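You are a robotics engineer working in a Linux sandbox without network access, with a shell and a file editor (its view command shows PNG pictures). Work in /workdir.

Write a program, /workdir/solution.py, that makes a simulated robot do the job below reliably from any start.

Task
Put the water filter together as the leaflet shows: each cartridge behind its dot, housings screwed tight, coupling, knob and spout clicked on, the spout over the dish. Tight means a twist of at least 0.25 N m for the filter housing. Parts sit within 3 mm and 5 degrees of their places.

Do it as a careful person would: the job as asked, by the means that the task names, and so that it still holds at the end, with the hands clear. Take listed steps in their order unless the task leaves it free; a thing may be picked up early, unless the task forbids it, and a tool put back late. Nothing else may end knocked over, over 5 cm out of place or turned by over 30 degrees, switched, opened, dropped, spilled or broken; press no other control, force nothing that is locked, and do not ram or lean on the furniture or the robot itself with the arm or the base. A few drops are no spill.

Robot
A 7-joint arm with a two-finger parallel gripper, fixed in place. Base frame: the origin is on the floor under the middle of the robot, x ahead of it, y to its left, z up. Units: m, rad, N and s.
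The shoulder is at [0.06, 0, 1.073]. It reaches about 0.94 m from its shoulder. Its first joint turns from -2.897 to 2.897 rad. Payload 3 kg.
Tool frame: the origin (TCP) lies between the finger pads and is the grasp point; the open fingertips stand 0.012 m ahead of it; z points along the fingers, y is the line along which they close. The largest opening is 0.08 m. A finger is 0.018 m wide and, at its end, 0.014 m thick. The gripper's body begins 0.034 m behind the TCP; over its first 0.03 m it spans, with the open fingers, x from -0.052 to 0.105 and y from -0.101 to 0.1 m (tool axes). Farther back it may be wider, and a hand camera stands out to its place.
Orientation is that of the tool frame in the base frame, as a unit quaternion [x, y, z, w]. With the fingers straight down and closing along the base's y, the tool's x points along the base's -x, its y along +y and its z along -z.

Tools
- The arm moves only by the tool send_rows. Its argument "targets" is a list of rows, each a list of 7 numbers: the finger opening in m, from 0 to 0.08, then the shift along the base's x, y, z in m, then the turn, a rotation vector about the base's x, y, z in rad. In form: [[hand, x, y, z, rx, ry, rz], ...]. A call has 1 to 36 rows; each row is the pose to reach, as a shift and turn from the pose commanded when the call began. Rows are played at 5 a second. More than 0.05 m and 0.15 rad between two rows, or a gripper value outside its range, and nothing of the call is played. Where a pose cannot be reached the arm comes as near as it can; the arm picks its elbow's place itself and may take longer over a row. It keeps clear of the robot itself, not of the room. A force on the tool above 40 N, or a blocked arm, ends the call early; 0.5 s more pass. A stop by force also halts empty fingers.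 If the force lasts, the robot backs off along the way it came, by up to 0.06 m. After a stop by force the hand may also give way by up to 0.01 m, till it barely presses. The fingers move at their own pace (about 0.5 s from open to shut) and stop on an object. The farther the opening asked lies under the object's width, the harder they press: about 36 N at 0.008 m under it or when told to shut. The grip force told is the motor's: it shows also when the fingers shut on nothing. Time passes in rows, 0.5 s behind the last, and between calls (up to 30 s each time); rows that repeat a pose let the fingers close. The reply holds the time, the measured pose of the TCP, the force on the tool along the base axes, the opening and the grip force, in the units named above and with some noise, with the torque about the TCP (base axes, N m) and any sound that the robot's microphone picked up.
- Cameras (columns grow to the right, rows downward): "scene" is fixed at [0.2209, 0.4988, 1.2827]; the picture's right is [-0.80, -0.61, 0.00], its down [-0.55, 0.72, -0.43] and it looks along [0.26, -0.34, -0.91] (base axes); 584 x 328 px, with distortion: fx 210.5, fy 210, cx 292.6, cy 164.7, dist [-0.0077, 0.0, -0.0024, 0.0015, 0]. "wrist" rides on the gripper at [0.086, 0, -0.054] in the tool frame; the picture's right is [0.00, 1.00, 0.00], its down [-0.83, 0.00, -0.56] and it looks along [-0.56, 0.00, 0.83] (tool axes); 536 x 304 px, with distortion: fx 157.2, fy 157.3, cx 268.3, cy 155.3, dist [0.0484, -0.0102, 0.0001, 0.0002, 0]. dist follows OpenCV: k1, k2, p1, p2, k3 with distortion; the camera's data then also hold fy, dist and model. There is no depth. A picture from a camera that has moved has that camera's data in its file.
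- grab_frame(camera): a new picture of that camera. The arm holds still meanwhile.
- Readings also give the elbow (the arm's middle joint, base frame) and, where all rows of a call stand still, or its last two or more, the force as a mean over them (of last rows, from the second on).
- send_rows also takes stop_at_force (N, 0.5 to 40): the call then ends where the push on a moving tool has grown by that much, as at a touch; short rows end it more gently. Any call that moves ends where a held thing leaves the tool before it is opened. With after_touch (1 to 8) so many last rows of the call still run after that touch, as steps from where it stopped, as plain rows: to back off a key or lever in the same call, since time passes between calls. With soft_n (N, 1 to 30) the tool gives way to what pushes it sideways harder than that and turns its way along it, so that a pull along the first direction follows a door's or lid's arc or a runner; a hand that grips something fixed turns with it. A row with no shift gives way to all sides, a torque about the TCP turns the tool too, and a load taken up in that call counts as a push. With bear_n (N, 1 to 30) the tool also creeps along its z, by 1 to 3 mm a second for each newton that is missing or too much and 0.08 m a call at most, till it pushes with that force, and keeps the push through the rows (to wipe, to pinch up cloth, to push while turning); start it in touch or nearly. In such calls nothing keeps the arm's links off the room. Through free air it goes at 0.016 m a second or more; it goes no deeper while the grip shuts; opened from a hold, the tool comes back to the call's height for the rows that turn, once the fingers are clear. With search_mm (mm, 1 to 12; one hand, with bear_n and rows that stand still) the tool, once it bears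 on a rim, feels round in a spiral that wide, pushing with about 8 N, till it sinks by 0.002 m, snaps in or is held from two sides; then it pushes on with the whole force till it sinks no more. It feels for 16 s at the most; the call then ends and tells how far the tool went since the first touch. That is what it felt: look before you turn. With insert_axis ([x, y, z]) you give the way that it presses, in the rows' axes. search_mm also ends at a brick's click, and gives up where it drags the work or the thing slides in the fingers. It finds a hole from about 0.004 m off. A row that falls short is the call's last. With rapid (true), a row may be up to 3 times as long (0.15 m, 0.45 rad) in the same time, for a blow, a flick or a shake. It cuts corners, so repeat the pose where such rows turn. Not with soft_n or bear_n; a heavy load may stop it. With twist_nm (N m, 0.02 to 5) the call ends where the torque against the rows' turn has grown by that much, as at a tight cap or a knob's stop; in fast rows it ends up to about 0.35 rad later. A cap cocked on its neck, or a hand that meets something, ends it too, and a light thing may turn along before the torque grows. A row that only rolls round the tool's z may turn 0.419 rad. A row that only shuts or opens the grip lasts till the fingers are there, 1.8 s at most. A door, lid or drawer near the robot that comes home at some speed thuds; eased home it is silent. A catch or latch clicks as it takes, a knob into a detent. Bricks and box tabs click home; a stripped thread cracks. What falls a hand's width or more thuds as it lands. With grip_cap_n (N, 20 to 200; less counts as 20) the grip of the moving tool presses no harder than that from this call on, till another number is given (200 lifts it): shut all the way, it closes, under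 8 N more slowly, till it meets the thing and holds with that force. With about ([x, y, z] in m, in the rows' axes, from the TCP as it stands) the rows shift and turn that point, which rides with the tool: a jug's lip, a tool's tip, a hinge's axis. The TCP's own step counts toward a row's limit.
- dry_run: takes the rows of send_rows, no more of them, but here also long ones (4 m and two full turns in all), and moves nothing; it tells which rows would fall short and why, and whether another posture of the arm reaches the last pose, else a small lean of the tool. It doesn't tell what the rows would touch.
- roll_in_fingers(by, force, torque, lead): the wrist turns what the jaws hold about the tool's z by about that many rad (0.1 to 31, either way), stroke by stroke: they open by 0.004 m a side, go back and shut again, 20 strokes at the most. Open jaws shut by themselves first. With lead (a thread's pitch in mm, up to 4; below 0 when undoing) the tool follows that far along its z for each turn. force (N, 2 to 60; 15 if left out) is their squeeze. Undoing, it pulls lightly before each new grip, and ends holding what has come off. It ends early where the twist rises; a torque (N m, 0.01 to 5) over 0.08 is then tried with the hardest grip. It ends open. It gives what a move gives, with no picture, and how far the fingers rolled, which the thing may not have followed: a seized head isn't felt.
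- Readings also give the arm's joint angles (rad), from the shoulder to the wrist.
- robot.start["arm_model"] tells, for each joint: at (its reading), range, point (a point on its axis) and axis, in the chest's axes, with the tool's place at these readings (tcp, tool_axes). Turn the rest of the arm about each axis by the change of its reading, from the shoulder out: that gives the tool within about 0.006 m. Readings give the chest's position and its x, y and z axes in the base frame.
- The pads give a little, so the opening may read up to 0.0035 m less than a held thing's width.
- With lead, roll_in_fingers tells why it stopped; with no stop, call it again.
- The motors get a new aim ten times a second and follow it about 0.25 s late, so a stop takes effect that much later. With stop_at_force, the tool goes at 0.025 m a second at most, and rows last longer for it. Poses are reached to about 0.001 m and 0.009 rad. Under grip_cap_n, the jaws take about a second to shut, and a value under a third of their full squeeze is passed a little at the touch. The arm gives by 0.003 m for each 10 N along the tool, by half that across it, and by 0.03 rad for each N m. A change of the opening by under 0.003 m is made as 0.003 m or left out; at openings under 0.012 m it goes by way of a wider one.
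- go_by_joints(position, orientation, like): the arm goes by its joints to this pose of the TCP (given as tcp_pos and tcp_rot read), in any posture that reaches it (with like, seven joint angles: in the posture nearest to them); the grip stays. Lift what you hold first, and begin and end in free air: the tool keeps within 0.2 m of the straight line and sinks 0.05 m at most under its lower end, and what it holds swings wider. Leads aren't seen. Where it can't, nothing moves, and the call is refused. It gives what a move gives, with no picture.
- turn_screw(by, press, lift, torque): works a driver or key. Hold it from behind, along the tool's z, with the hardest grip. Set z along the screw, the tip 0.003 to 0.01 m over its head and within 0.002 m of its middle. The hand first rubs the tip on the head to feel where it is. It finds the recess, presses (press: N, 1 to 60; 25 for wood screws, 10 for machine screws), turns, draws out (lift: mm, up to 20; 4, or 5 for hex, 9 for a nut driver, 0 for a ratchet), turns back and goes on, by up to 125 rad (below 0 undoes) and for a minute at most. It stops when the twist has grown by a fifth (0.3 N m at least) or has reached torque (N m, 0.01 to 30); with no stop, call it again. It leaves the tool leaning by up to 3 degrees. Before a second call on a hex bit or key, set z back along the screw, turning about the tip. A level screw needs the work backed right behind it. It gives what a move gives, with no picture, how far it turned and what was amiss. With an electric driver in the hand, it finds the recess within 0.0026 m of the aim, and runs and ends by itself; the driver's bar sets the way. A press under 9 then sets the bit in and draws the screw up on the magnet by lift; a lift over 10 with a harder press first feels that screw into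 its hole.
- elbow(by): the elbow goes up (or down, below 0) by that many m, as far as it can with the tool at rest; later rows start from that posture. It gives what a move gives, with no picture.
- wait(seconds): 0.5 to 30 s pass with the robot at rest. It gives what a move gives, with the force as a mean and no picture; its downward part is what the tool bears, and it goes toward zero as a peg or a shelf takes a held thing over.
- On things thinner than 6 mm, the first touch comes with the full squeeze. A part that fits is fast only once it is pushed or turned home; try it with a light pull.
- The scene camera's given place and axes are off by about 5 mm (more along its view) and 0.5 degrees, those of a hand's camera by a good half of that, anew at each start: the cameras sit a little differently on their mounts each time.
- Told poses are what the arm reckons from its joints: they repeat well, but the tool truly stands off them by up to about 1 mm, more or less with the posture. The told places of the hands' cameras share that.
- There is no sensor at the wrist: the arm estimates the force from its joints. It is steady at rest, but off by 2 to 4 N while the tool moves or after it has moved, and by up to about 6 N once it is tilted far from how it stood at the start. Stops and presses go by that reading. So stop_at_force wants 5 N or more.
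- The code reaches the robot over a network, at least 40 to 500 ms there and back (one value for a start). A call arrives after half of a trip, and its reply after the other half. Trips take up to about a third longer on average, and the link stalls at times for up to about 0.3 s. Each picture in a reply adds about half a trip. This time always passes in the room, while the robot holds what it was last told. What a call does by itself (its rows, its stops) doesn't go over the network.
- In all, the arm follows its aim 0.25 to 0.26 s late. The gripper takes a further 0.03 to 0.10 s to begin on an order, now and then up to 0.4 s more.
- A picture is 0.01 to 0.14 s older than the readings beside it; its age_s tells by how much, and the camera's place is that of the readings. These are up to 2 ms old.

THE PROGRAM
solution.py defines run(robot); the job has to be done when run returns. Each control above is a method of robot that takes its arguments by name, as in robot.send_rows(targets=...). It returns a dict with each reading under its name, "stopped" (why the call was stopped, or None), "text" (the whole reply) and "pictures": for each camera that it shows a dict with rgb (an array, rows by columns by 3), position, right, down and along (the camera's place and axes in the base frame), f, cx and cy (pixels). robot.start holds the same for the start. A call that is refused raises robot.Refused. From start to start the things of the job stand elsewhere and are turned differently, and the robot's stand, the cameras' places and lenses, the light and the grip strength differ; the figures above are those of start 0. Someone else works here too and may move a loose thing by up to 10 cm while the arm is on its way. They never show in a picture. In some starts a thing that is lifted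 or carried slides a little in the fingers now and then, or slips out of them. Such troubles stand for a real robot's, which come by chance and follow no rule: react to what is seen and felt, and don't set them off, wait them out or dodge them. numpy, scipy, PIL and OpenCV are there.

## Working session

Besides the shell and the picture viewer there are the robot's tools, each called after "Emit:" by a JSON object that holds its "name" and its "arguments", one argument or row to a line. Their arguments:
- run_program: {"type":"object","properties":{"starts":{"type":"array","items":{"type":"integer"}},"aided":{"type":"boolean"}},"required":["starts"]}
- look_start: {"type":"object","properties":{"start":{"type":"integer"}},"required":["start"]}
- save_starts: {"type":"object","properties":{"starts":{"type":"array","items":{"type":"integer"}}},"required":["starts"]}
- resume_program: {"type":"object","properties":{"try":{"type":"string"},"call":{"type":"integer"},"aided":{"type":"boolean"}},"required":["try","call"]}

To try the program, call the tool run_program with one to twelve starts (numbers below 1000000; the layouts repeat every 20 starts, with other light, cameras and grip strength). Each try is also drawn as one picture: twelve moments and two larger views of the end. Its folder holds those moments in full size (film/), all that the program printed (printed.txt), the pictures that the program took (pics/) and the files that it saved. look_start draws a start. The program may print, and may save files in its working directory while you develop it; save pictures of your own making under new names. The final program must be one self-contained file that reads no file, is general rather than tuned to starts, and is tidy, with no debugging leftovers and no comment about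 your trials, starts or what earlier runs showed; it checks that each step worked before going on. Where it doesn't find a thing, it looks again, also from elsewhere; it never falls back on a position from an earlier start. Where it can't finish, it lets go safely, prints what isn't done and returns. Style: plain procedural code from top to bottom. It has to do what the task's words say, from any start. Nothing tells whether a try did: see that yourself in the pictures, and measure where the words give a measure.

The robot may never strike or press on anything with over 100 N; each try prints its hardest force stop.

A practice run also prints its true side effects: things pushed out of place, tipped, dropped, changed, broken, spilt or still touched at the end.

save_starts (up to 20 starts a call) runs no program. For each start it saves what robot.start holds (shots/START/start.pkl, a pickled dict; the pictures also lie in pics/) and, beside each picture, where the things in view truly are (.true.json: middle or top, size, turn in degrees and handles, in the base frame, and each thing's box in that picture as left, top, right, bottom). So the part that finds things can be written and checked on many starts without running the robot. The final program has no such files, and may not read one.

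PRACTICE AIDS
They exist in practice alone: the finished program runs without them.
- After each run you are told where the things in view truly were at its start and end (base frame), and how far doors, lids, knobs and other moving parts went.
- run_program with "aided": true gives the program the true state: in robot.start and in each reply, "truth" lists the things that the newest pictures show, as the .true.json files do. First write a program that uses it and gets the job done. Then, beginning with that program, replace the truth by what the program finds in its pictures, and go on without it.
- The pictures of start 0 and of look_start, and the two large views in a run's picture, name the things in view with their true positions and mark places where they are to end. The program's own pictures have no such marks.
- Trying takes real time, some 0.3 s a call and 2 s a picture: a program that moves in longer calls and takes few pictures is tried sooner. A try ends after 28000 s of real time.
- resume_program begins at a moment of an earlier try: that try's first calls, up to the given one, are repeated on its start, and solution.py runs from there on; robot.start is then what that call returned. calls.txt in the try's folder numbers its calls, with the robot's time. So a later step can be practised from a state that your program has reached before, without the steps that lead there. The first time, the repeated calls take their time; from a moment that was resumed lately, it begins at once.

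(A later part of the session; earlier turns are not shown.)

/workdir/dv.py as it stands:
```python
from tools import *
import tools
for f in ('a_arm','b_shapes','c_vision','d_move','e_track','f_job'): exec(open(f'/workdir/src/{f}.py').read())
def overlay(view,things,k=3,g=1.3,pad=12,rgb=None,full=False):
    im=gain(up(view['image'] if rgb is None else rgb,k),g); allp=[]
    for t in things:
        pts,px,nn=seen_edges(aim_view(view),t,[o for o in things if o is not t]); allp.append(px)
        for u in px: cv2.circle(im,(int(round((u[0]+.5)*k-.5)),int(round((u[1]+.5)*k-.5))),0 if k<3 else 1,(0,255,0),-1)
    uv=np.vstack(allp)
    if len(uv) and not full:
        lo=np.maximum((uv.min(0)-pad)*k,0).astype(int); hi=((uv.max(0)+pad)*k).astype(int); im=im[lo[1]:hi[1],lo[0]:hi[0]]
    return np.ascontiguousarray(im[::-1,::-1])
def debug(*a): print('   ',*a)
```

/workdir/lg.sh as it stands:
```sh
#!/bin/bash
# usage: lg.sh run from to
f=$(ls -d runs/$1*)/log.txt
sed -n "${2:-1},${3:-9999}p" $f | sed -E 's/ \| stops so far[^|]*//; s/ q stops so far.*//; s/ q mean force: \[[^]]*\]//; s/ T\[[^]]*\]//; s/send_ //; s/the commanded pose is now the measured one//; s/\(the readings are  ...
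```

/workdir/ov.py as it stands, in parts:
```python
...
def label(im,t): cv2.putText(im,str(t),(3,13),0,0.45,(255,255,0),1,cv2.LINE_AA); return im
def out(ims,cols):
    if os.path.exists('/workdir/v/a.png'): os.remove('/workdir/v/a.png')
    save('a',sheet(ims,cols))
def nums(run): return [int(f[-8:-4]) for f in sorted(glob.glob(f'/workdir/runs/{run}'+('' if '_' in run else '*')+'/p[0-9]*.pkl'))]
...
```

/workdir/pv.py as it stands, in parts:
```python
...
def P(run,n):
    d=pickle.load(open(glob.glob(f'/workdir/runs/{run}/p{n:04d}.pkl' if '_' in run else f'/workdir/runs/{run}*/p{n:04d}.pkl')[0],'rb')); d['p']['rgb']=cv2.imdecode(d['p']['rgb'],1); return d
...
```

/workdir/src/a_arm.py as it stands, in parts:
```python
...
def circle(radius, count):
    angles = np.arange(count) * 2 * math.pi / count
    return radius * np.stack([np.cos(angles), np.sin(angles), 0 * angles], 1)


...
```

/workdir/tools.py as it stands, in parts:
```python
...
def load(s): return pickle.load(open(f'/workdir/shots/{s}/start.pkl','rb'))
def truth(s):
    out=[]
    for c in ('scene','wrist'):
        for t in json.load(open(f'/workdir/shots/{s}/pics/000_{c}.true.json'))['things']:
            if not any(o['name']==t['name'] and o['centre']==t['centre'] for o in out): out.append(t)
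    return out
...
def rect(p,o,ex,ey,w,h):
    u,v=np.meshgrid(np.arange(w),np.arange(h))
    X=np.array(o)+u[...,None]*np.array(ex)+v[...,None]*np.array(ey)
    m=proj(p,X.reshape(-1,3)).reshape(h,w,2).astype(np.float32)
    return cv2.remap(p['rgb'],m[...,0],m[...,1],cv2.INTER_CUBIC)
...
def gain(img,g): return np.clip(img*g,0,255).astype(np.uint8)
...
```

```bash
cd /workdir && cat ov.py cv.py pv.py | head -120
```

```text
from dv import *
from pv import P
import os
def V(run,n):
    d=P(run,n); CAMERA['at']=d['at']; CAMERA['axes']=d['axes']; CAMERA['error']=d['err']
    v=make_view(d['p'],d['width']); v['rgb']=d['p']['rgb']; return v,d
def crop(v,things,size=320,pad=8,g=1.3,dots=True):
    allp=[seen_edges(aim_view(v),t,[o for o in things if o is not t])[1] for t in things]
    uv=allp[0] if len(allp[0]) else np.array([[0,0],[535,303.]])
    c=(uv.min(0)+uv.max(0))/2; h=np.ptp(uv,axis=0).max()/2+pad; k=size/(2*h)
    M=np.array([[-k,0,size/2+k*c[0]],[0,-k,size/2+k*c[1]]])
    im=gain(cv2.warpAffine(v.get('rgb',v['image']),M,(size,size),flags=cv2.INTER_CUBIC),g)
    if dots:
        for u in np.vstack(allp): cv2.circle(im,tuple(np.round((M[:,:2]@u+M[:,2])*16).astype(int).tolist()),14,(0,255,0),-1,cv2.LINE_AA,4)
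    return im
def label(im,t): cv2.putText(im,str(t),(3,13),0,0.45,(255,255,0),1,cv2.LINE_AA); return im
def out(ims,cols):
    if os.path.exists('/workdir/v/a.png'): os.remove('/workdir/v/a.png')
    save('a',sheet(ims,cols))
def nums(run): return [int(f[-8:-4]) for f in sorted(glob.glob(f'/workdir/runs/{run}'+('' if '_' in run else '*')+'/p[0-9]*.pkl'))]
def VS(run,sl=slice(None)): return [V(run,n)[0] for n in nums(run)[sl]]
from ov import *
def spot(v,p,half,size=300,g=1.6):
    c=project(aim_view(v),p); h=half*v['focal'][0]/((p-v['eye'])@v['axes'])[2]; k=size/(2*h)
    M=np.array([[-k,0,size/2+k*c[0]],[0,-k,size/2+k*c[1]]])
    return gain(cv2.warpAffine(v['rgb'],M,(size,size),flags=cv2.INTER_CUBIC),g)
def after(run,word,k=0,nth=0):
    """number of the look before (k=0) or k looks after the nth log line with word"""
    L=open(glob.glob(f'/workdir/runs/{run}/log.txt')[0]).read().split('\n'); i=[j for j,l in enumerate(L) if word in l][nth]
    ns=[(j,int(l.split()[0][1:])) for j,l in enumerate(L) if l.endswith(' look')]
    return ns[max(a for a,(j,n) in enumerate(ns) if j<i)+k][1]
def setw(d): WORLD.clear(); WORLD.update(d['world']); FITTED.clear(); FITTED.update(d['fitted']); HAND['held']=d['held']
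def tru(d,word,p=None): return [(t['centre'],t['tilt']) for t in d['truth'] or [] if word in t['name'] and (p is None or np.linalg.norm((t['centre']-p)[:2])<0.04)]
from tools import *
import sys
def P(run,n):
    d=pickle.load(open(glob.glob(f'/workdir/runs/{run}/p{n:04d}.pkl' if '_' in run else f'/workdir/runs/{run}*/p{n:04d}.pkl')[0],'rb')); d['p']['rgb']=cv2.imdecode(d['p']['rgb'],1); return d
def show(run,ns,k=1.2,cols=2,g=1.3,crop=None,name='a'):
    ims=[]
    for n in ns:
        im=P(run,n)['p']['rgb'][::-1,::-1]
        if crop: im=im[crop[1]:crop[3],crop[0]:crop[2]]
        im=gain(up(np.ascontiguousarray(im),k),g); cv2.putText(im,str(n),(4,16),0,0.6,(255,255,0),2); ims.append(im)
    save(name,sheet(ims,cols))
if __name__=='__main__':
    import os
    if os.path.exists('/workdir/v/a.png'): os.remove('/workdir/v/a.png')
    run=sys.argv[1]; ns=[int(x) for x in sys.argv[2].split(',')]
    kw=eval('dict(%s)'%(sys.argv[3] if len(sys.argv)>3 else ''))
    show(run,ns,**kw)
```

```bash
cd /workdir && ./lg.sh 029_start10 100 142; ls runs/029_start10 | head -20; ls runs/029_start10/film | head -20; ls shots/10 shots/10/pics
```

```text
    part housing 3 [4.8, 1.2] 0.5
    shades [[0.32, -0.22], [1.45, -0.19], [0.68, 0.78]]
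    plan 0 [0.0, 0.0, 0.0] [-0.6, -0.5, 0.0, 2.8, -0.0, 0.9, -0.4]
    travel 0 2
#51 go_by  t79 p[0.4936, 0.0905, 0.9801] F[-2.5, 0.1, -1.8] w0.08 q[0.3, -0.1, -0.1, 2.5, -0.0, 0.9, 0.1] 
#52 go_by  t81 p[0.3293, -0.2078, 0.98] F[-1.6, 0.0, -0.4] w0.08 q[-0.7, -0.5, 0.0, 2.8, -0.0, 0.9, -0.4] 
#53  t82 p[0.3296, -0.2078, 0.9801] F[-1.6, 0.3, 0.0] w0.08 q 
    part dish [-4.4, -4.1] 0.43
    part grille [-5.6, -3.8] 0.24
    part knob [-5.2, -4.2] 0.68
    part coupling [-4.4, -4.4] 0.64
    part cap 1 [-5.4, -5.1] 0.65
    part cap 2 [-5.4, -5.2] 0.67
    part cap 3 [-5.3, -4.6] 0.67
    part spout [-4.1, -4.5] 0.4
    layout 10 None
    ===== dish
    plan 4.17 [0.0566, 0.0566, 0.0] [0.9, 0.7, -0.8, 2.8, 1.9, 0.3, -0.1]
    travel 0.36 4
#55 go_by  t88 p[0.4919, -0.2199, 1.1103] F[-1.6, 0.5, -0.7] w0.08 q[0.6, -0.4, -0.9, 2.2, -0.4, 1.2, 0.7] 
#56 go_by  t91 p[0.526, -0.2306, 1.3707] F[-1.2, -0.1, -1.7] w0.08 q[0.8, -0.1, -1.1, 1.4, -0.2, 1.8, 0.6] 
#57 go_by  t92 p[0.5621, -0.2254, 1.3095] F[-1.3, 5.2, -0.3] w0.08 q[1.0, -0.1, -1.3, 1.5, -0.1, 1.6, 0.6] stops so far: 1, the hardest at 113 N | stopped: the force on the tool passed its limit at 113 N ; 
    TROUBLE the arm stopped: the force on the tool passed its limit at 113 N ; 
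    ===== dish
    plan 4.17 [0.0566, 0.0566, 0.0] [0.9, 0.7, -0.8, 2.8, 1.9, 0.3, -0.1]
    travel 0 2
#59 go_by  t97 p[0.5643, -0.225, 1.3065] F[-10.1, -0.3, 0.1] w0.08 q[1.0, -0.2, -1.3, 1.5, -0.2, 1.6, 0.7] stops so far: 2, the hardest at 113 N | stopped: the force on the tool passed its limit at 74 N ; 
    TROUBLE the arm stopped: the force on the tool passed its limit at 74 N ; 
    ===== dish
    plan 4.17 [0.0566, 0.0566, 0.0] [0.9, 0.7, -0.8, 2.8, 1.9, 0.3, -0.1]
    travel 0 2
#61 go_by  t102 p[0.5708, -0.2197, 1.3041] F[-7.0, 3.2, -7.5] w0.08 q[1.0, -0.2, -1.2, 1.6, -0.2, 1.5, 0.7] stops so far: 3, the hardest at 113 N | stopped: the force on the tool passed its limit at 70 N ; 
    TROUBLE the arm stopped: the force on the tool passed its limit at 70 N ; 
    ===== knob
    plan 1.11 [0.0, 0.0, 0.0] [-1.2, 0.5, 0.4, 2.4, -0.2, 0.4, -2.3]
    travel 0 1
#63 go_by  t107 p[0.4106, -0.2737, 0.9478] F[-1.7, 0.3, -0.1] w0.08 q[-1.2, -0.1, 0.5, 2.4, 0.2, 0.9, -2.5] stops so far: 3, the hardest at 113 N
#64  t108 p[0.4114, -0.2743, 0.9477] F[-2.0, -0.2, -0.1] w0.08
#65  t110 p[0.4114, -0.2743, 0.9477] F[-2.0, -0.2, -0.1] w0.052
calls.txt
film
film.png
log.txt
p0004.pkl
p0007.pkl
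p0010.pkl
p0013.pkl
p0016.pkl
p0019.pkl
p0022.pkl
p0025.pkl
p0028.pkl
p0031.pkl
p0034.pkl
p0037.pkl
p0041.pkl
p0046.pkl
p0050.pkl
p0054.pkl
00_0s.png
01_25s.png
02_71s.png
03_107s.png
04_137s.png
05_192s.png
06_241s.png
07_337s.png
08_418s.png
09_515s.png
10_822s.png
11_904s.png
shots/10:
pics
start.pkl

shots/10/pics:
000_scene.json
000_scene.png
000_scene.true.json
000_wrist.json
000_wrist.png
000_wrist.true.json
```

```bash
cd /workdir && cat tools.py | head -60; cat dv.py
```

```text
import pickle, json, numpy as np, cv2, glob
def load(s): return pickle.load(open(f'/workdir/shots/{s}/start.pkl','rb'))
def truth(s):
    out=[]
    for c in ('scene','wrist'):
        for t in json.load(open(f'/workdir/shots/{s}/pics/000_{c}.true.json'))['things']:
            if not any(o['name']==t['name'] and o['centre']==t['centre'] for o in out): out.append(t)
    return out
def up(img,k): return cv2.resize(img,None,fx=k,fy=k,interpolation=cv2.INTER_CUBIC)
def sheet(imgs,cols):
    h=max(i.shape[0] for i in imgs); w=max(i.shape[1] for i in imgs)
    rows=(len(imgs)+cols-1)//cols
    o=np.zeros((rows*h,cols*w,3),np.uint8)
    for k,i in enumerate(imgs):
        if i.ndim==2: i=np.dstack([i]*3)
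        o[k//cols*h:k//cols*h+i.shape[0],k%cols*w:k%cols*w+i.shape[1]]=i
    return o
def save(n,rgb): cv2.imwrite('/workdir/v/'+n+'.png',rgb[...,::-1])
def K(p): return np.array([[p['f'],0,p['cx']],[0,p.get('fy',p['f']),p['cy']],[0,0,1.]])
def Rc(p): return np.array([p['right'],p['down'],p['along']],float)
def ray(p,uv):
    n=cv2.undistortPoints(np.array(uv,float).reshape(-1,1,2),K(p),np.array(p['dist'],float)).reshape(-1,2)
    return np.c_[n,np.ones(len(n))]@Rc(p)
def hit(p,uv,z):
    d=ray(p,uv); o=np.array(p['position'])
    return o+d*((z-o[2])/d[:,2])[:,None]
def proj(p,X):
    c=(np.asarray(X,float).reshape(-1,3)-p['position'])@Rc(p).T
    x=c[:,0]/c[:,2]; y=c[:,1]/c[:,2]; r=x*x+y*y; k1,k2,p1,p2,k3=p['dist']
    g=1+r*(k1+r*(k2+r*k3))
    return np.c_[(x*g+2*p1*x*y+p2*(r+2*x*x))*p['f']+p['cx'],(y*g+p1*(r+2*y*y)+2*p2*x*y)*p.get('fy',p['f'])+p['cy']]
def tri(obs):
    A=np.zeros((3,3)); b=np.zeros(3)
    for p,uv in obs:
        d=ray(p,[uv])[0]; d/=np.linalg.norm(d); M=np.eye(3)-np.outer(d,d); A+=M; b+=M@p['position']
    return np.linalg.solve(A,b)
def rect(p,o,ex,ey,w,h):
    u,v=np.meshgrid(np.arange(w),np.arange(h))
    X=np.array(o)+u[...,None]*np.array(ex)+v[...,None]*np.array(ey)
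    m=proj(p,X.reshape(-1,3)).reshape(h,w,2).astype(np.float32)
    return cv2.remap(p['rgb'],m[...,0],m[...,1],cv2.INTER_CUBIC)
def pics(run): return [pickle.load(open(f,'rb')) for f in sorted(glob.glob(f'/workdir/runs/{run}*/s*.pkl'))]
def frame(x,y,deg):
    a=np.radians(deg); return np.array([x,y,0.]),np.array([np.cos(a),np.sin(a),0]),np.array([-np.sin(a),np.cos(a),0])
def grid(img,x0,y0,dx,dy,step,lab):
    img=np.ascontiguousarray(img); h,w=img.shape[:2]; o=img.copy()
    for v in np.arange(-400,1100,step):
        c=(v-x0)/dx; r=(v-y0)/dy
        if 0<=c<w:
            cv2.line(o,(int(round(c)),0),(int(round(c)),h),(255,255,0),1)
            if v%lab==0: cv2.putText(img,str(v),(int(c)+2,10),0,0.35,(255,255,255));cv2.putText(o,str(v),(int(c)+2,10),0,0.35,(255,255,255))
        if 0<=r<h:
            cv2.line(o,(0,int(round(r))),(w,int(round(r))),(255,255,0),1)
            if v%lab==0: cv2.putText(img,str(v),(2,int(r)-2),0,0.35,(255,255,255));cv2.putText(o,str(v),(2,int(r)-2),0,0.35,(255,255,255))
    return cv2.addWeighted(img,0.8,o,0.2,0)
def gain(img,g): return np.clip(img*g,0,255).astype(np.uint8)
def topv(p,F,z,X1,X0,Y1,Y0,res=0.25,g=1.4):
    o,ex,ey=F; w=int((Y1-Y0)/res); h=int((X1-X0)/res)
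    return grid(gain(rect(p,o+ex*X1/1e3+ey*Y1/1e3+[0,0,z],-ey*res/1e3,-ex*res/1e3,w,h),g),Y1,X1,-res,-res,10,20)
def sidev(p,F,Y,X0,X1,Z1,Z0,res=0.25,g=1.4):
from tools import *
import tools
for f in ('a_arm','b_shapes','c_vision','d_move','e_track','f_job'): exec(open(f'/workdir/src/{f}.py').read())
def overlay(view,things,k=3,g=1.3,pad=12,rgb=None,full=False):
    im=gain(up(view['image'] if rgb is None else rgb,k),g); allp=[]
    for t in things:
        pts,px,nn=seen_edges(aim_view(view),t,[o for o in things if o is not t]); allp.append(px)
        for u in px: cv2.circle(im,(int(round((u[0]+.5)*k-.5)),int(round((u[1]+.5)*k-.5))),0 if k<3 else 1,(0,255,0),-1)
    uv=np.vstack(allp)
    if len(uv) and not full:
        lo=np.maximum((uv.min(0)-pad)*k,0).astype(int); hi=((uv.max(0)+pad)*k).astype(int); im=im[lo[1]:hi[1],lo[0]:hi[0]]
    return np.ascontiguousarray(im[::-1,::-1])
def debug(*a): print('   ',*a)
```

```bash
cd /workdir && cat > t.py <<'E'
from ov import *
ims=[cv2.imread(f)[...,::-1] for f in ['runs/029_start10/film/03_107s.png','shots/10/pics/000_scene.png']]
ims=[cv2.resize(i,(700,int(700*i.shape[0]/i.shape[1]))) for i in ims]
for n in nums('029_start10'):
    if n in (58,62,4,13): ims.append(label(gain(up(np.ascontiguousarray(P('029_start10',n)['p']['rgb'][::-1,::-1]),1.3),1.3),n))
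out(ims,2)
E
python t.py
```

```text
(no output)
```

View /workdir/v/a.png

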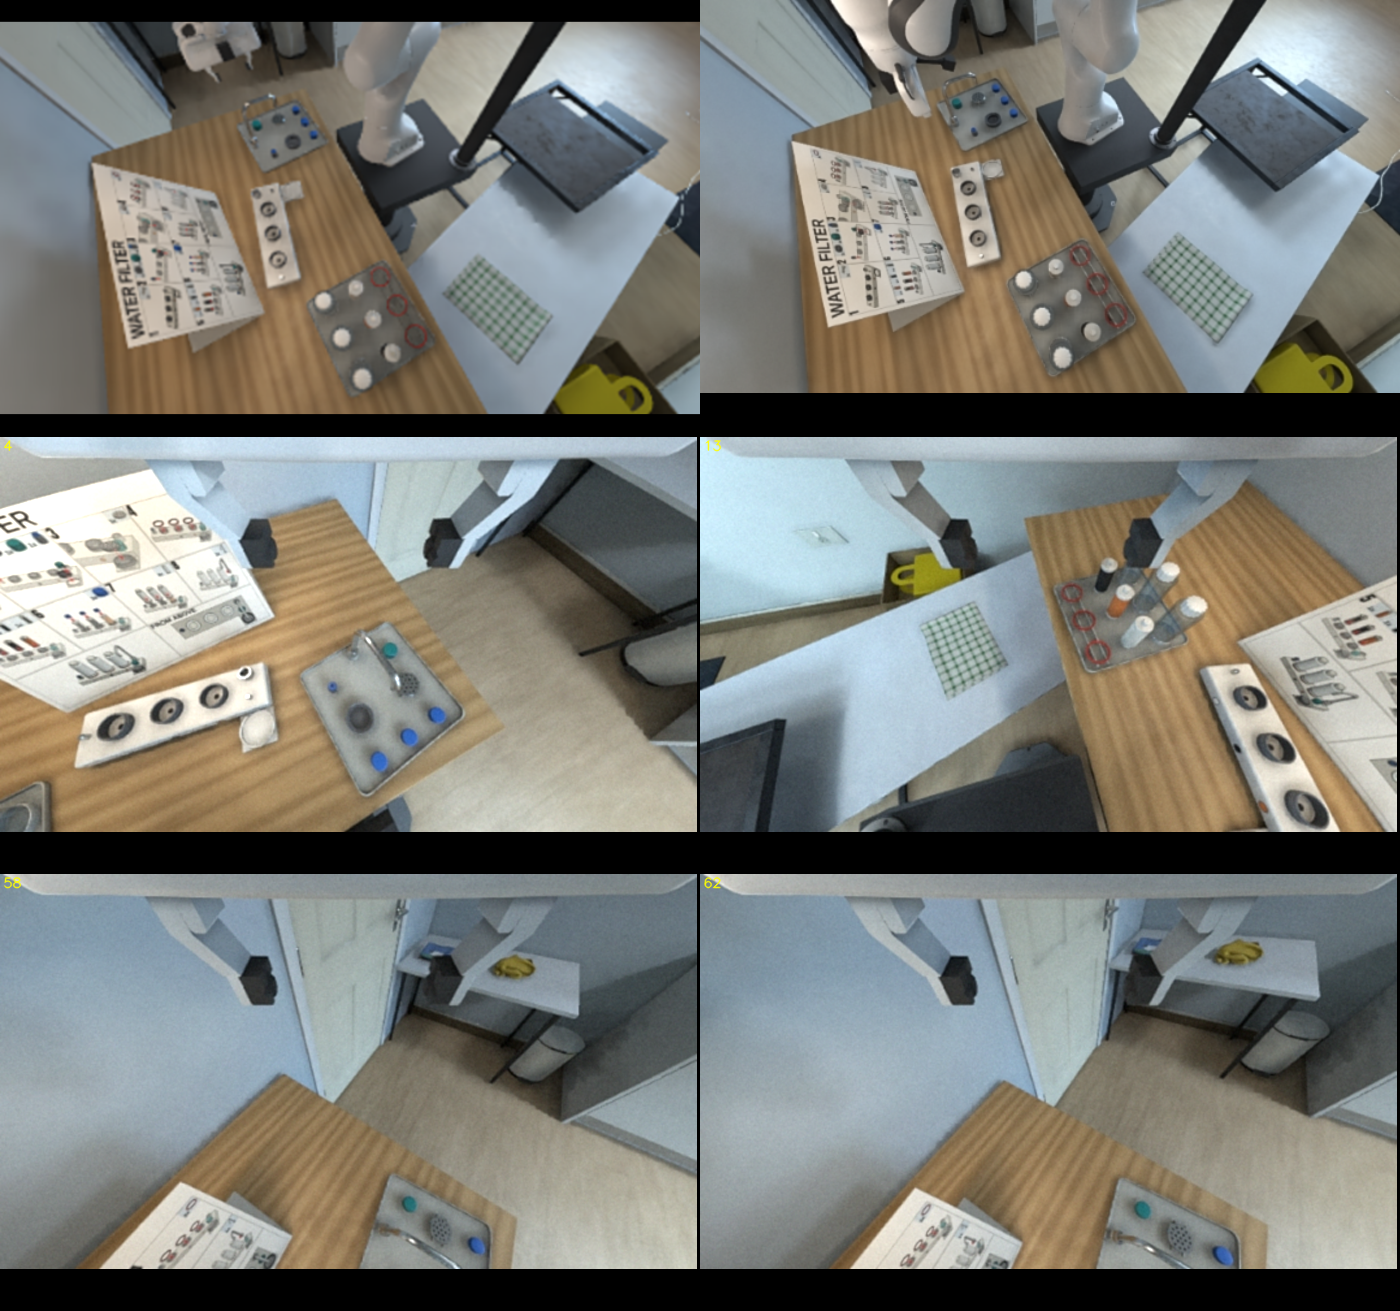

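```bash
cd /workdir && for s in 1 2 4 5 6 8 10 11; do echo "--- $s"; grep -n "TROUBLE\|REFUSED\|thud" runs/029_start$s/log.txt | cut -c1-200 | sed 's/(the readings.*//' | head -12; done; python - <<'E'
from tools import *
for t in truth(10): print(t['name'],t['centre'],t.get('size'),t.get('turn'),t.get('yaw'))
print(truth(10)[0].keys())
E
```

```text
--- 1
650:    TROUBLE the carbon slipped out of the fingers
--- 2
--- 4
1153:    TROUBLE the housing 3 slipped out of the fingers
1158:#715 go_by  t1125 p[0.4674, 0.6334, 0.9996] F[-1.9, -2.3, -0.7] T[0.27, -0.23, -0.06] w0.0 q[1.0, 0.9, 0.0, 0.8, -0.0, 1.6, 0.0] heard: thud
1177:    TROUBLE the place is out of reach
1209:    TROUBLE the place is out of reach
--- 5
482:#279 send_  t400 p[0.2507, 0.5034, 0.9328] F[1.3, 0.6, -1.5] T[-0.08, 0.16, -0.1] w0.0 q heard: thud | stops so far: 1, the hardest at 48 N | stopped in row 6: the held thing left the tool; the co
483:    TROUBLE the seal 2 slipped out of the fingers
515:    TROUBLE the seal 2 isn't to be found
546:    TROUBLE the seal 2 isn't to be found
566:    TROUBLE the fingers met something on the way to the seal 3
1178:    TROUBLE the arm stopped: the arm was blocked (hand on something outside); the commanded pose is now the measured one
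--- 6
402:    TROUBLE the seal 1 is cocked on its neck
417:    TROUBLE the fingers didn't close on the seal 1 as they should
433:    TROUBLE the fingers didn't close on the seal 1 as they should
494:    TROUBLE the seal 2 is cocked on its neck
509:    TROUBLE the fingers didn't close on the seal 2 as they should
525:    TROUBLE the fingers didn't close on the seal 2 as they should
570:    TROUBLE the seal 3 is cocked on its neck
585:    TROUBLE the fingers didn't close on the seal 3 as they should
601:    TROUBLE the fingers didn't close on the seal 3 as they should
--- 8
514:    TROUBLE the seal 2 is cocked on its neck
529:    TROUBLE the fingers didn't close on the seal 2 as they should
545:    TROUBLE the fingers didn't close on the seal 2 as they should
622:    TROUBLE the seal 3 is cocked on its neck
637:    TROUBLE the fingers didn't close on the seal 3 as they should
653:    TROUBLE the fingers didn't close on the seal 3 as they should
902:    TROUBLE the spout slipped out of the fingers
936:    TROUBLE the spout isn't to be found
988:    TROUBLE the spout isn't to be found
--- 10
123:    TROUBLE the arm stopped: the force on the tool passed its limit at 113 N 
129:    TROUBLE the arm stopped: the force on the tool passed its limit at 74 N 
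135:    TROUBLE the arm stopped: the force on the tool passed its limit at 70 N 
378:    TROUBLE the seal 2 isn't on its seat
410:    TROUBLE the seal 2 isn't to be found
441:    TROUBLE the seal 2 isn't to be found
--- 11
432:    TROUBLE the seal 1 is cocked on its neck
447:    TROUBLE the fingers didn't close on the seal 1 as they should
463:    TROUBLE the fingers didn't close on the seal 1 as they should
517:    TROUBLE the seal 2 is cocked on its neck
532:    TROUBLE the fingers didn't close on the seal 2 as they should
548:    TROUBLE the fingers didn't close on the seal 2 as they should
607:    TROUBLE the seal 3 is cocked on its neck
622:    TROUBLE the fingers didn't close on the seal 3 as they should
638:    TROUBLE the fingers didn't close on the seal 3 as they should
water filter base [0.451, 0.155, 0.744] [0.32, 0.155, 0.048] None -98.0
housing seal [0.249, 0.567, 0.734] [0.054, 0.054, 0.004] None 4.0
sediment cartridge [0.341, 0.409, 0.775] [0.036, 0.036, 0.102] None 4.0
cartridge cap [0.241, -0.148, 0.733] [0.028, 0.028, 0.018] None 7.0
housing seal [0.255, 0.483, 0.734] [0.054, 0.054, 0.004] None 4.0
carbon cartridge [0.329, 0.568, 0.775] [0.036, 0.036, 0.102] None 4.0
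cartridge cap [0.249, -0.217, 0.733] [0.028, 0.028, 0.018] None 7.0
housing seal [0.262, 0.398, 0.734] [0.054, 0.054, 0.004] None 4.0
ceramic cartridge [0.335, 0.489, 0.775] [0.036, 0.036, 0.102] None 4.0
cartridge cap [0.258, -0.287, 0.733] [0.028, 0.028, 0.018] None 7.0
drip dish [0.317, -0.148, 0.733] [0.056, 0.056, 0.018] None 7.0
drip grille [0.332, -0.268, 0.736] [0.048, 0.048, 0.008] None 7.0
filter housing [0.408, 0.579, 0.79] [0.053, 0.053, 0.133] None 4.0
filter housing [0.415, 0.495, 0.79] [0.053, 0.053, 0.133] None 4.0
filter housing [0.421, 0.41, 0.79] [0.053, 0.053, 0.133] None 4.0
inlet coupling [0.393, -0.124, 0.738] [0.02, 0.02, 0.028] None 7.0
dict_keys(['name', 'centre', 'size', 'yaw', 'tilt', 'foot_top_z', 'box'])
```

```bash
cd /workdir && export W=170; ./lg.sh 029_start1 634 652; echo; ./lg.sh 029_start4 1136 1160; echo; ./lg.sh 029_start5 474 484; echo; ./lg.sh 029_start8 886 903; echo; ./lg.sh 029_start5 1160 1182
```

```text
#701  t1111 p[0.497, 0.6851, 0.9477] F[-0.4, -1.9, -0.8] w0.0597 q 
#702  t1112 p[0.4971, 0.6851, 0.9477] F[-0.6, -1.9, -1.3] w0.0557
    part housing 3 [-0.3, -0.3] 0.45
#704  t1114 p[0.4972, 0.685, 0.8834] F[-1.4, -1.4, -0.1] w0.0557
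    part housing 3 [-0.2, -0.1] 0.4
#706  t1115 p[0.4959, 0.6845, 0.88] F[-2.3, -1.4, -1.2] w0.0557 q 
#707  t1116 p[0.4969, 0.684, 0.8772] F[-1.4, -0.9, -0.1] w0.0557 q 
#708 {'stop_at_force': 10} t1118 p[0.4965, 0.6849, 0.853] F[-0.9, 0.5, 0.0] w0.0557
#709  t1119 p[0.4965, 0.6849, 0.853] F[-0.9, 0.5, -0.2] w0.0348
    grip [-0.2, -0.2, 0.0] [0.0, 0.0, -0.0] 0.63 0.30
#711  t1121 p[0.4966, 0.6847, 0.8647] F[0.2, 0.7, -0.2] w0.0348 q 
    plan 0.03 [0.0, 0.0, 0.0] [0.7, 0.4, -0.0, 2.1, -0.2, 0.5, 0.9]
#712  t1122 p[0.4964, 0.6849, 0.8837] F[-2.1, -0.3, -0.4] w0.0348 q 
#713  t1123 p[0.4965, 0.6854, 0.9654] F[-2.2, 0.4, 0.2] w0.0 q stopped in row 4: the held thing left the tool; 
    TROUBLE the housing 3 slipped out of the fingers
    ===== housing 3
    plan 0.6 [0.0, 0.0, 0.0] [1.0, 1.0, 0.0, 0.8, -0.0, 1.6, -0.0]
    travel 0 1
#715 go_by  t1125 p[0.4674, 0.6334, 0.9996] F[-1.9, -2.3, -0.7] w0.0 q[1.0, 0.9, 0.0, 0.8, -0.0, 1.6, 0.0] heard: thud
#716  t1126 p[0.4673, 0.6339, 0.9997] F[-2.7, -1.0, 0.5] w0.0 q 

#273  t392 p[0.2501, 0.5039, 0.7684] F[1.6, 0.3, 0.1] w0.0224
#274 {'stop_at_force': 10} t394 p[0.2508, 0.5035, 0.7437] F[1.6, 1.2, 0.0] w0.0224
#275  t396 p[0.2504, 0.5036, 0.7437] F[2.4, 1.6, -0.7] w0.0044
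    grip [-0.3, -0.8, -0.3] [0.012, -0.005, 0.0] 0.88 0.680
#277  t397 p[0.2504, 0.5032, 0.7555] F[2.1, 0.7, -1.3] w0.0044
    plan 0.11 [0.0, 0.0, 0.0] [0.4, 0.3, 0.0, 2.6, 0.0, 0.2, -0.2]
#278  t398 p[0.2507, 0.5031, 0.7741] F[1.4, 1.4, -0.5] w0.0044
#279  t400 p[0.2507, 0.5034, 0.9328] F[1.3, 0.6, -1.5] w0.0 q heard: thud| stopped in row 6: the held thing left the tool; 
    TROUBLE the seal 2 slipped out of the fingers

#532 go_by  t948 p[0.5849, 0.1946, 0.9715] F[-2.2, 1.7, -0.3] w0.0596 q[-0.1, 0.2, 0.4, 2.1, -0.1, 0.9, -1.3] 
#533 go_by  t951 p[0.6268, 0.194, 0.9484] F[0.0, 0.6, 0.2] w0.0596 q[-0.6, 0.5, 1.0, 2.0, -0.5, 0.8, -3.4] 
#534  t953 p[0.6259, 0.1952, 0.9472] F[0.2, 0.6, 0.1] w0.0596 q 
#535  t954 p[0.626, 0.1952, 0.9472] F[0.2, 0.6, 0.0] w0.0396
    part spout [0.0, 0.4] 0.51
#537  t957 p[0.6261, 0.1939, 0.9208] F[-1.7, -1.0, 0.6] w0.0396
    part spout [0.2, 0.2] 0.54
#539  t959 p[0.6267, 0.1931, 0.9182] F[-0.5, -0.3, -0.1] w0.0396 q 
#540  t960 p[0.627, 0.1934, 0.9152] F[-0.9, 0.8, 0.3] w0.0396 q 
#541 {'stop_at_force': 10} t963 p[0.6275, 0.1935, 0.871] F[-0.2, 0.2, 0.5] w0.0396
#542  t965 p[0.6275, 0.1934, 0.871] F[0.0, 0.0, 0.5] w0.0113
    grip [1.4, 0.4, -0.0] [0.001, 0.013, -0.0] 0.54 0.33 
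#544  t967 p[0.6263, 0.1923, 0.8963] F[-0.2, -0.1, 0.0] w0.0 q stopped in row 5: the held thing left the tool; 
    TROUBLE the spout slipped out of the fingers

#705  t1107 p[0.4416, -0.1957, 0.9481] F[0.8, 1.4, -0.9] w0.0396
    part spout [0.1, 0.2] 0.51
#707  t1108 p[0.4418, -0.1955, 0.9207] F[2.2, 2.3, -0.9] w0.0396
    part spout [0.5, -0.9] 0.53
#709  t1110 p[0.4418, -0.1956, 0.9176] F[1.7, 1.9, 0.2] w0.0396
#710  t1110 p[0.4413, -0.1967, 0.9151] F[2.5, 1.0, 0.3] w0.0396
#711 {'stop_at_force': 10} t1113 p[0.4429, -0.1959, 0.8708] F[1.5, 0.8, -0.3] w0.0396
#712  t1115 p[0.4429, -0.1959, 0.8708] F[1.6, 0.8, -0.3] w0.0114
    grip [0.4, -0.9, 0.0] [0.002, 0.011, -0.0] 0.61 0.33 
#714  t1116 p[0.4404, -0.1966, 0.8958] F[1.3, 0.0, -1.7] w0.0117
    plan 0 [0.0, 0.0, 0.0] [0.0, -0.0, 0.0, 2.6, -0.0, 0.6, -3.1]
#715  t1118 p[0.4402, -0.1967, 0.9208] F[2.5, 0.2, -0.9] w0.0117
#716  t1120 p[0.44, -0.1957, 1.0815] F[2.4, 0.3, -0.4] w0.0117
    travel 0.19 3
#717 go_by  t1122 p[0.6223, -0.13, 1.1285] F[1.3, 1.0, -0.5] w0.0117 q[-1.6, 0.3, 1.5, 1.9, -0.3, 1.2, -3.3] the wrist leant on something, up to 30 N| stopped: the arm wa
    TROUBLE the arm stopped: the arm was blocked (hand on something outside); 
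    ===== spout
    plan 0 [0.0, 0.0, 0.0] [0.0, -0.0, 0.0, 2.6, -0.0, 0.6, -3.1]
    travel 0.09 2sed: read error on runs/029_start1: Is a directory
```

```bash
cd /workdir && for s in 1 2 4 5 6 8 10 11; do echo "--- $s: $(grep -h "over seat seal\|pressed seal" runs/029_start$s/log.txt | sed 's/ *over seat seal/|/; s/ *pressed seal ./ P/' | tr '\n' ' ')"; done; W=150 ./lg.sh 029_start11 404 434; grep -n "gripper_force\|grip" runs/029_start11/calls.txt | head -3; sed -n 225,232p runs/029_start11/calls.txt | cut -c1-200
```

```text
--- 1: | 1 [0.0, 0.4, 14.6] 1 0.74  P -1 | 1 [0.2, 0.7, 0.7] 0 0.73 | 2 [0.0, -0.3, 14.6] 0 0.71  P -0.8 | 2 [0.4, 0.1, 0.6] 0 0.71 | 3 [-0.6, -0.4, 14.2] 8 0.74  P -1 | 3 [0.6, -0.2, -0.0] 0 0.71 
--- 2: | 1 [0.1, -0.4, 15.1] 0 0.7  P -0.5 | 1 [0.8, 0.2, 0.1] 0 0.66 | 2 [0.2, 0.5, 14.9] 0 0.7  P -0.4 | 2 [0.7, 0.4, -0.0] 0 0.67 | 3 [0.3, 0.1, 13.8] 0 0.7  P -0.5 | 3 [0.9, 0.1, 0.1] 0 0.68 
--- 4: | 1 [-0.1, 0.4, 15.7] 0 0.75  P -1 | 1 [0.3, 0.7, 0.8] 0 0.69 | 2 [0.2, 0.2, 14.0] 0 0.72  P -1.1 | 2 [0.7, 0.3, 0.2] 0 0.7 | 3 [-0.1, 0.2, 15.2] 0 0.74  P -1.1 | 3 [0.7, 0.1, 0.3] 0 0.7 
--- 5: | 1 [0.2, 0.4, 12.7] 1 0.68  P -0.6 | 1 [0.2, 0.6, 0.9] 0 0.71 | 3 [-0.3, -0.8, 14.1] 7 0.71  P -0.7 | 3 [0.9, 0.2, 0.2] 0 0.71 
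--- 6: | 1 [-0.3, -0.0, 10.4] 15 0.72 | 2 [0.3, -0.5, 12.1] 15 0.75 | 3 [0.1, -1.0, 11.4] 16 0.65 
--- 8: | 1 [0.6, 0.1, 15.3] 0 0.73  P -0.7 | 1 [0.5, 0.6, 0.2] 0 0.7 | 2 [0.6, 0.1, 13.5] 8 0.73  P 2.5 | 2 [-0.2, -0.2, 10.8] 16 0.73 | 3 [0.1, -0.8, 13.7] 8 0.72  P 0.7 | 3 [0.2, -0.6, 11.7] 16 0.56 
--- 10: | 1 [0.0, 0.3, 14.3] 1 0.72  P -0.5 | 1 [0.6, 0.3, -0.2] 0 0.7 | 2 [-0.4, -0.4, 0.8] 0 0.09 | 3 [0.1, 0.2, 12.2] 0 0.73  P -0.4 | 3 [0.6, 0.3, 0.2] 0 0.7 
--- 11: | 1 [0.4, 0.7, 11.2] 16 0.66 | 2 [1.2, -0.9, 10.5] 23 0.7 | 3 [-0.4, -1.3, 11.1] 16 0.61 
#215  t387 p[0.4621, 0.3231, 0.949] F[-1.4, -0.5, 1.4] w0.0043 q 
    held [0.0, 0.1, 0.1] [-0.002, -0.001, -0.0] 0.92 0.8 0.80
    base [0.5, -0.5] -0.21 0.68
#217  t391 p[0.4624, 0.3242, 0.78] F[-0.7, 0.0, 3.6] w0.0043
    held [-0.0, -0.0, 0.0] [-0.001, -0.002, -0.0] 0.9 0.71 0.710
    base [-0.1, -0.1] 0.21 0.62
    miss [0.6, -1.1, -18.6] [0.001, 0.01, -0.0]
#219  t393 p[0.4634, 0.3229, 0.7883] F[-0.1, 0.5, 2.2] w0.0043 q 
#220  t394 p[0.4635, 0.3228, 0.7844] F[-0.2, -0.1, 2.9] w0.0043 q 
#221  t396 p[0.4626, 0.3242, 0.7814] F[0.1, -0.5, 2.1] w0.0043 q 
    held [0.0, -0.0, -0.1] [0.002, 0.0, 0.0] 0.92 0.7 0.71
    base [0.1, 0.0] -0.02 0.61
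    miss [0.5, -0.9, -19.8] [0.009, -0.002, 0.0]
#223  t398 p[0.4632, 0.3228, 0.7874] F[-1.0, -0.2, 1.6] w0.0043 q 
#224  t399 p[0.4636, 0.3229, 0.7842] F[-0.6, -0.2, 1.8] w0.0043 q 
#225  t400 p[0.4625, 0.3231, 0.7811] F[-0.9, -1.1, 1.3] w0.0043 q 
    held [0.0, 0.0, -0.0] [0.002, -0.0, 0.0] 0.92 0.72 0.720
    base [-0.2, -0.2] -0.02 0.63
    miss [0.7, 0.1, -19.7] [0.002, -0.001, 0.0]
#227  t403 p[0.4626, 0.323, 0.7812] F[-0.9, -1.2, 0.8] w0.0363
#228  t405 p[0.4625, 0.3229, 0.8006] F[-0.2, -1.0, 1.6] w0.0363
    base [0.2, 0.0] 0.02 0.62
    over seat seal 1 [0.4, 0.7, 11.2] 16 0.66
    TROUBLE the seal 1 is cocked on its neck
    ===== seal 1
225 400.4 s send_rows
226 400.8 s grab_frame
227 402.9 s send_rows
228 405.0 s send_rows
229 405.4 s grab_frame
230 407.1 s grab_frame
231 409.3 s send_rows
232 410.5 s go_by_joints
```

```bash
cd /workdir && cat > t.py <<'E'
from ov import *
ims=[]
for s in range(20):
    st=load(s); p=st['pictures']['scene']
    res=0.006
    im=gain(rect(p,[1.25,1.1,0.72],[0,-res,0],[-res,0,0],300,235),1.3); im=np.ascontiguousarray(im)
    f=lambda x,y:(int((1.1-y)/res),int((1.25-x)/res))
    for x in (0.4,0.6,0.8,1.0): cv2.line(im,f(x,1.1),f(x,-0.7),(0,120,255),1)
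    cv2.circle(im,f(0.06,0),4,(255,0,0),-1)
    ims.append(label(im,s))
out(ims,5)
E
python t.py
```

```text
(no output)
```

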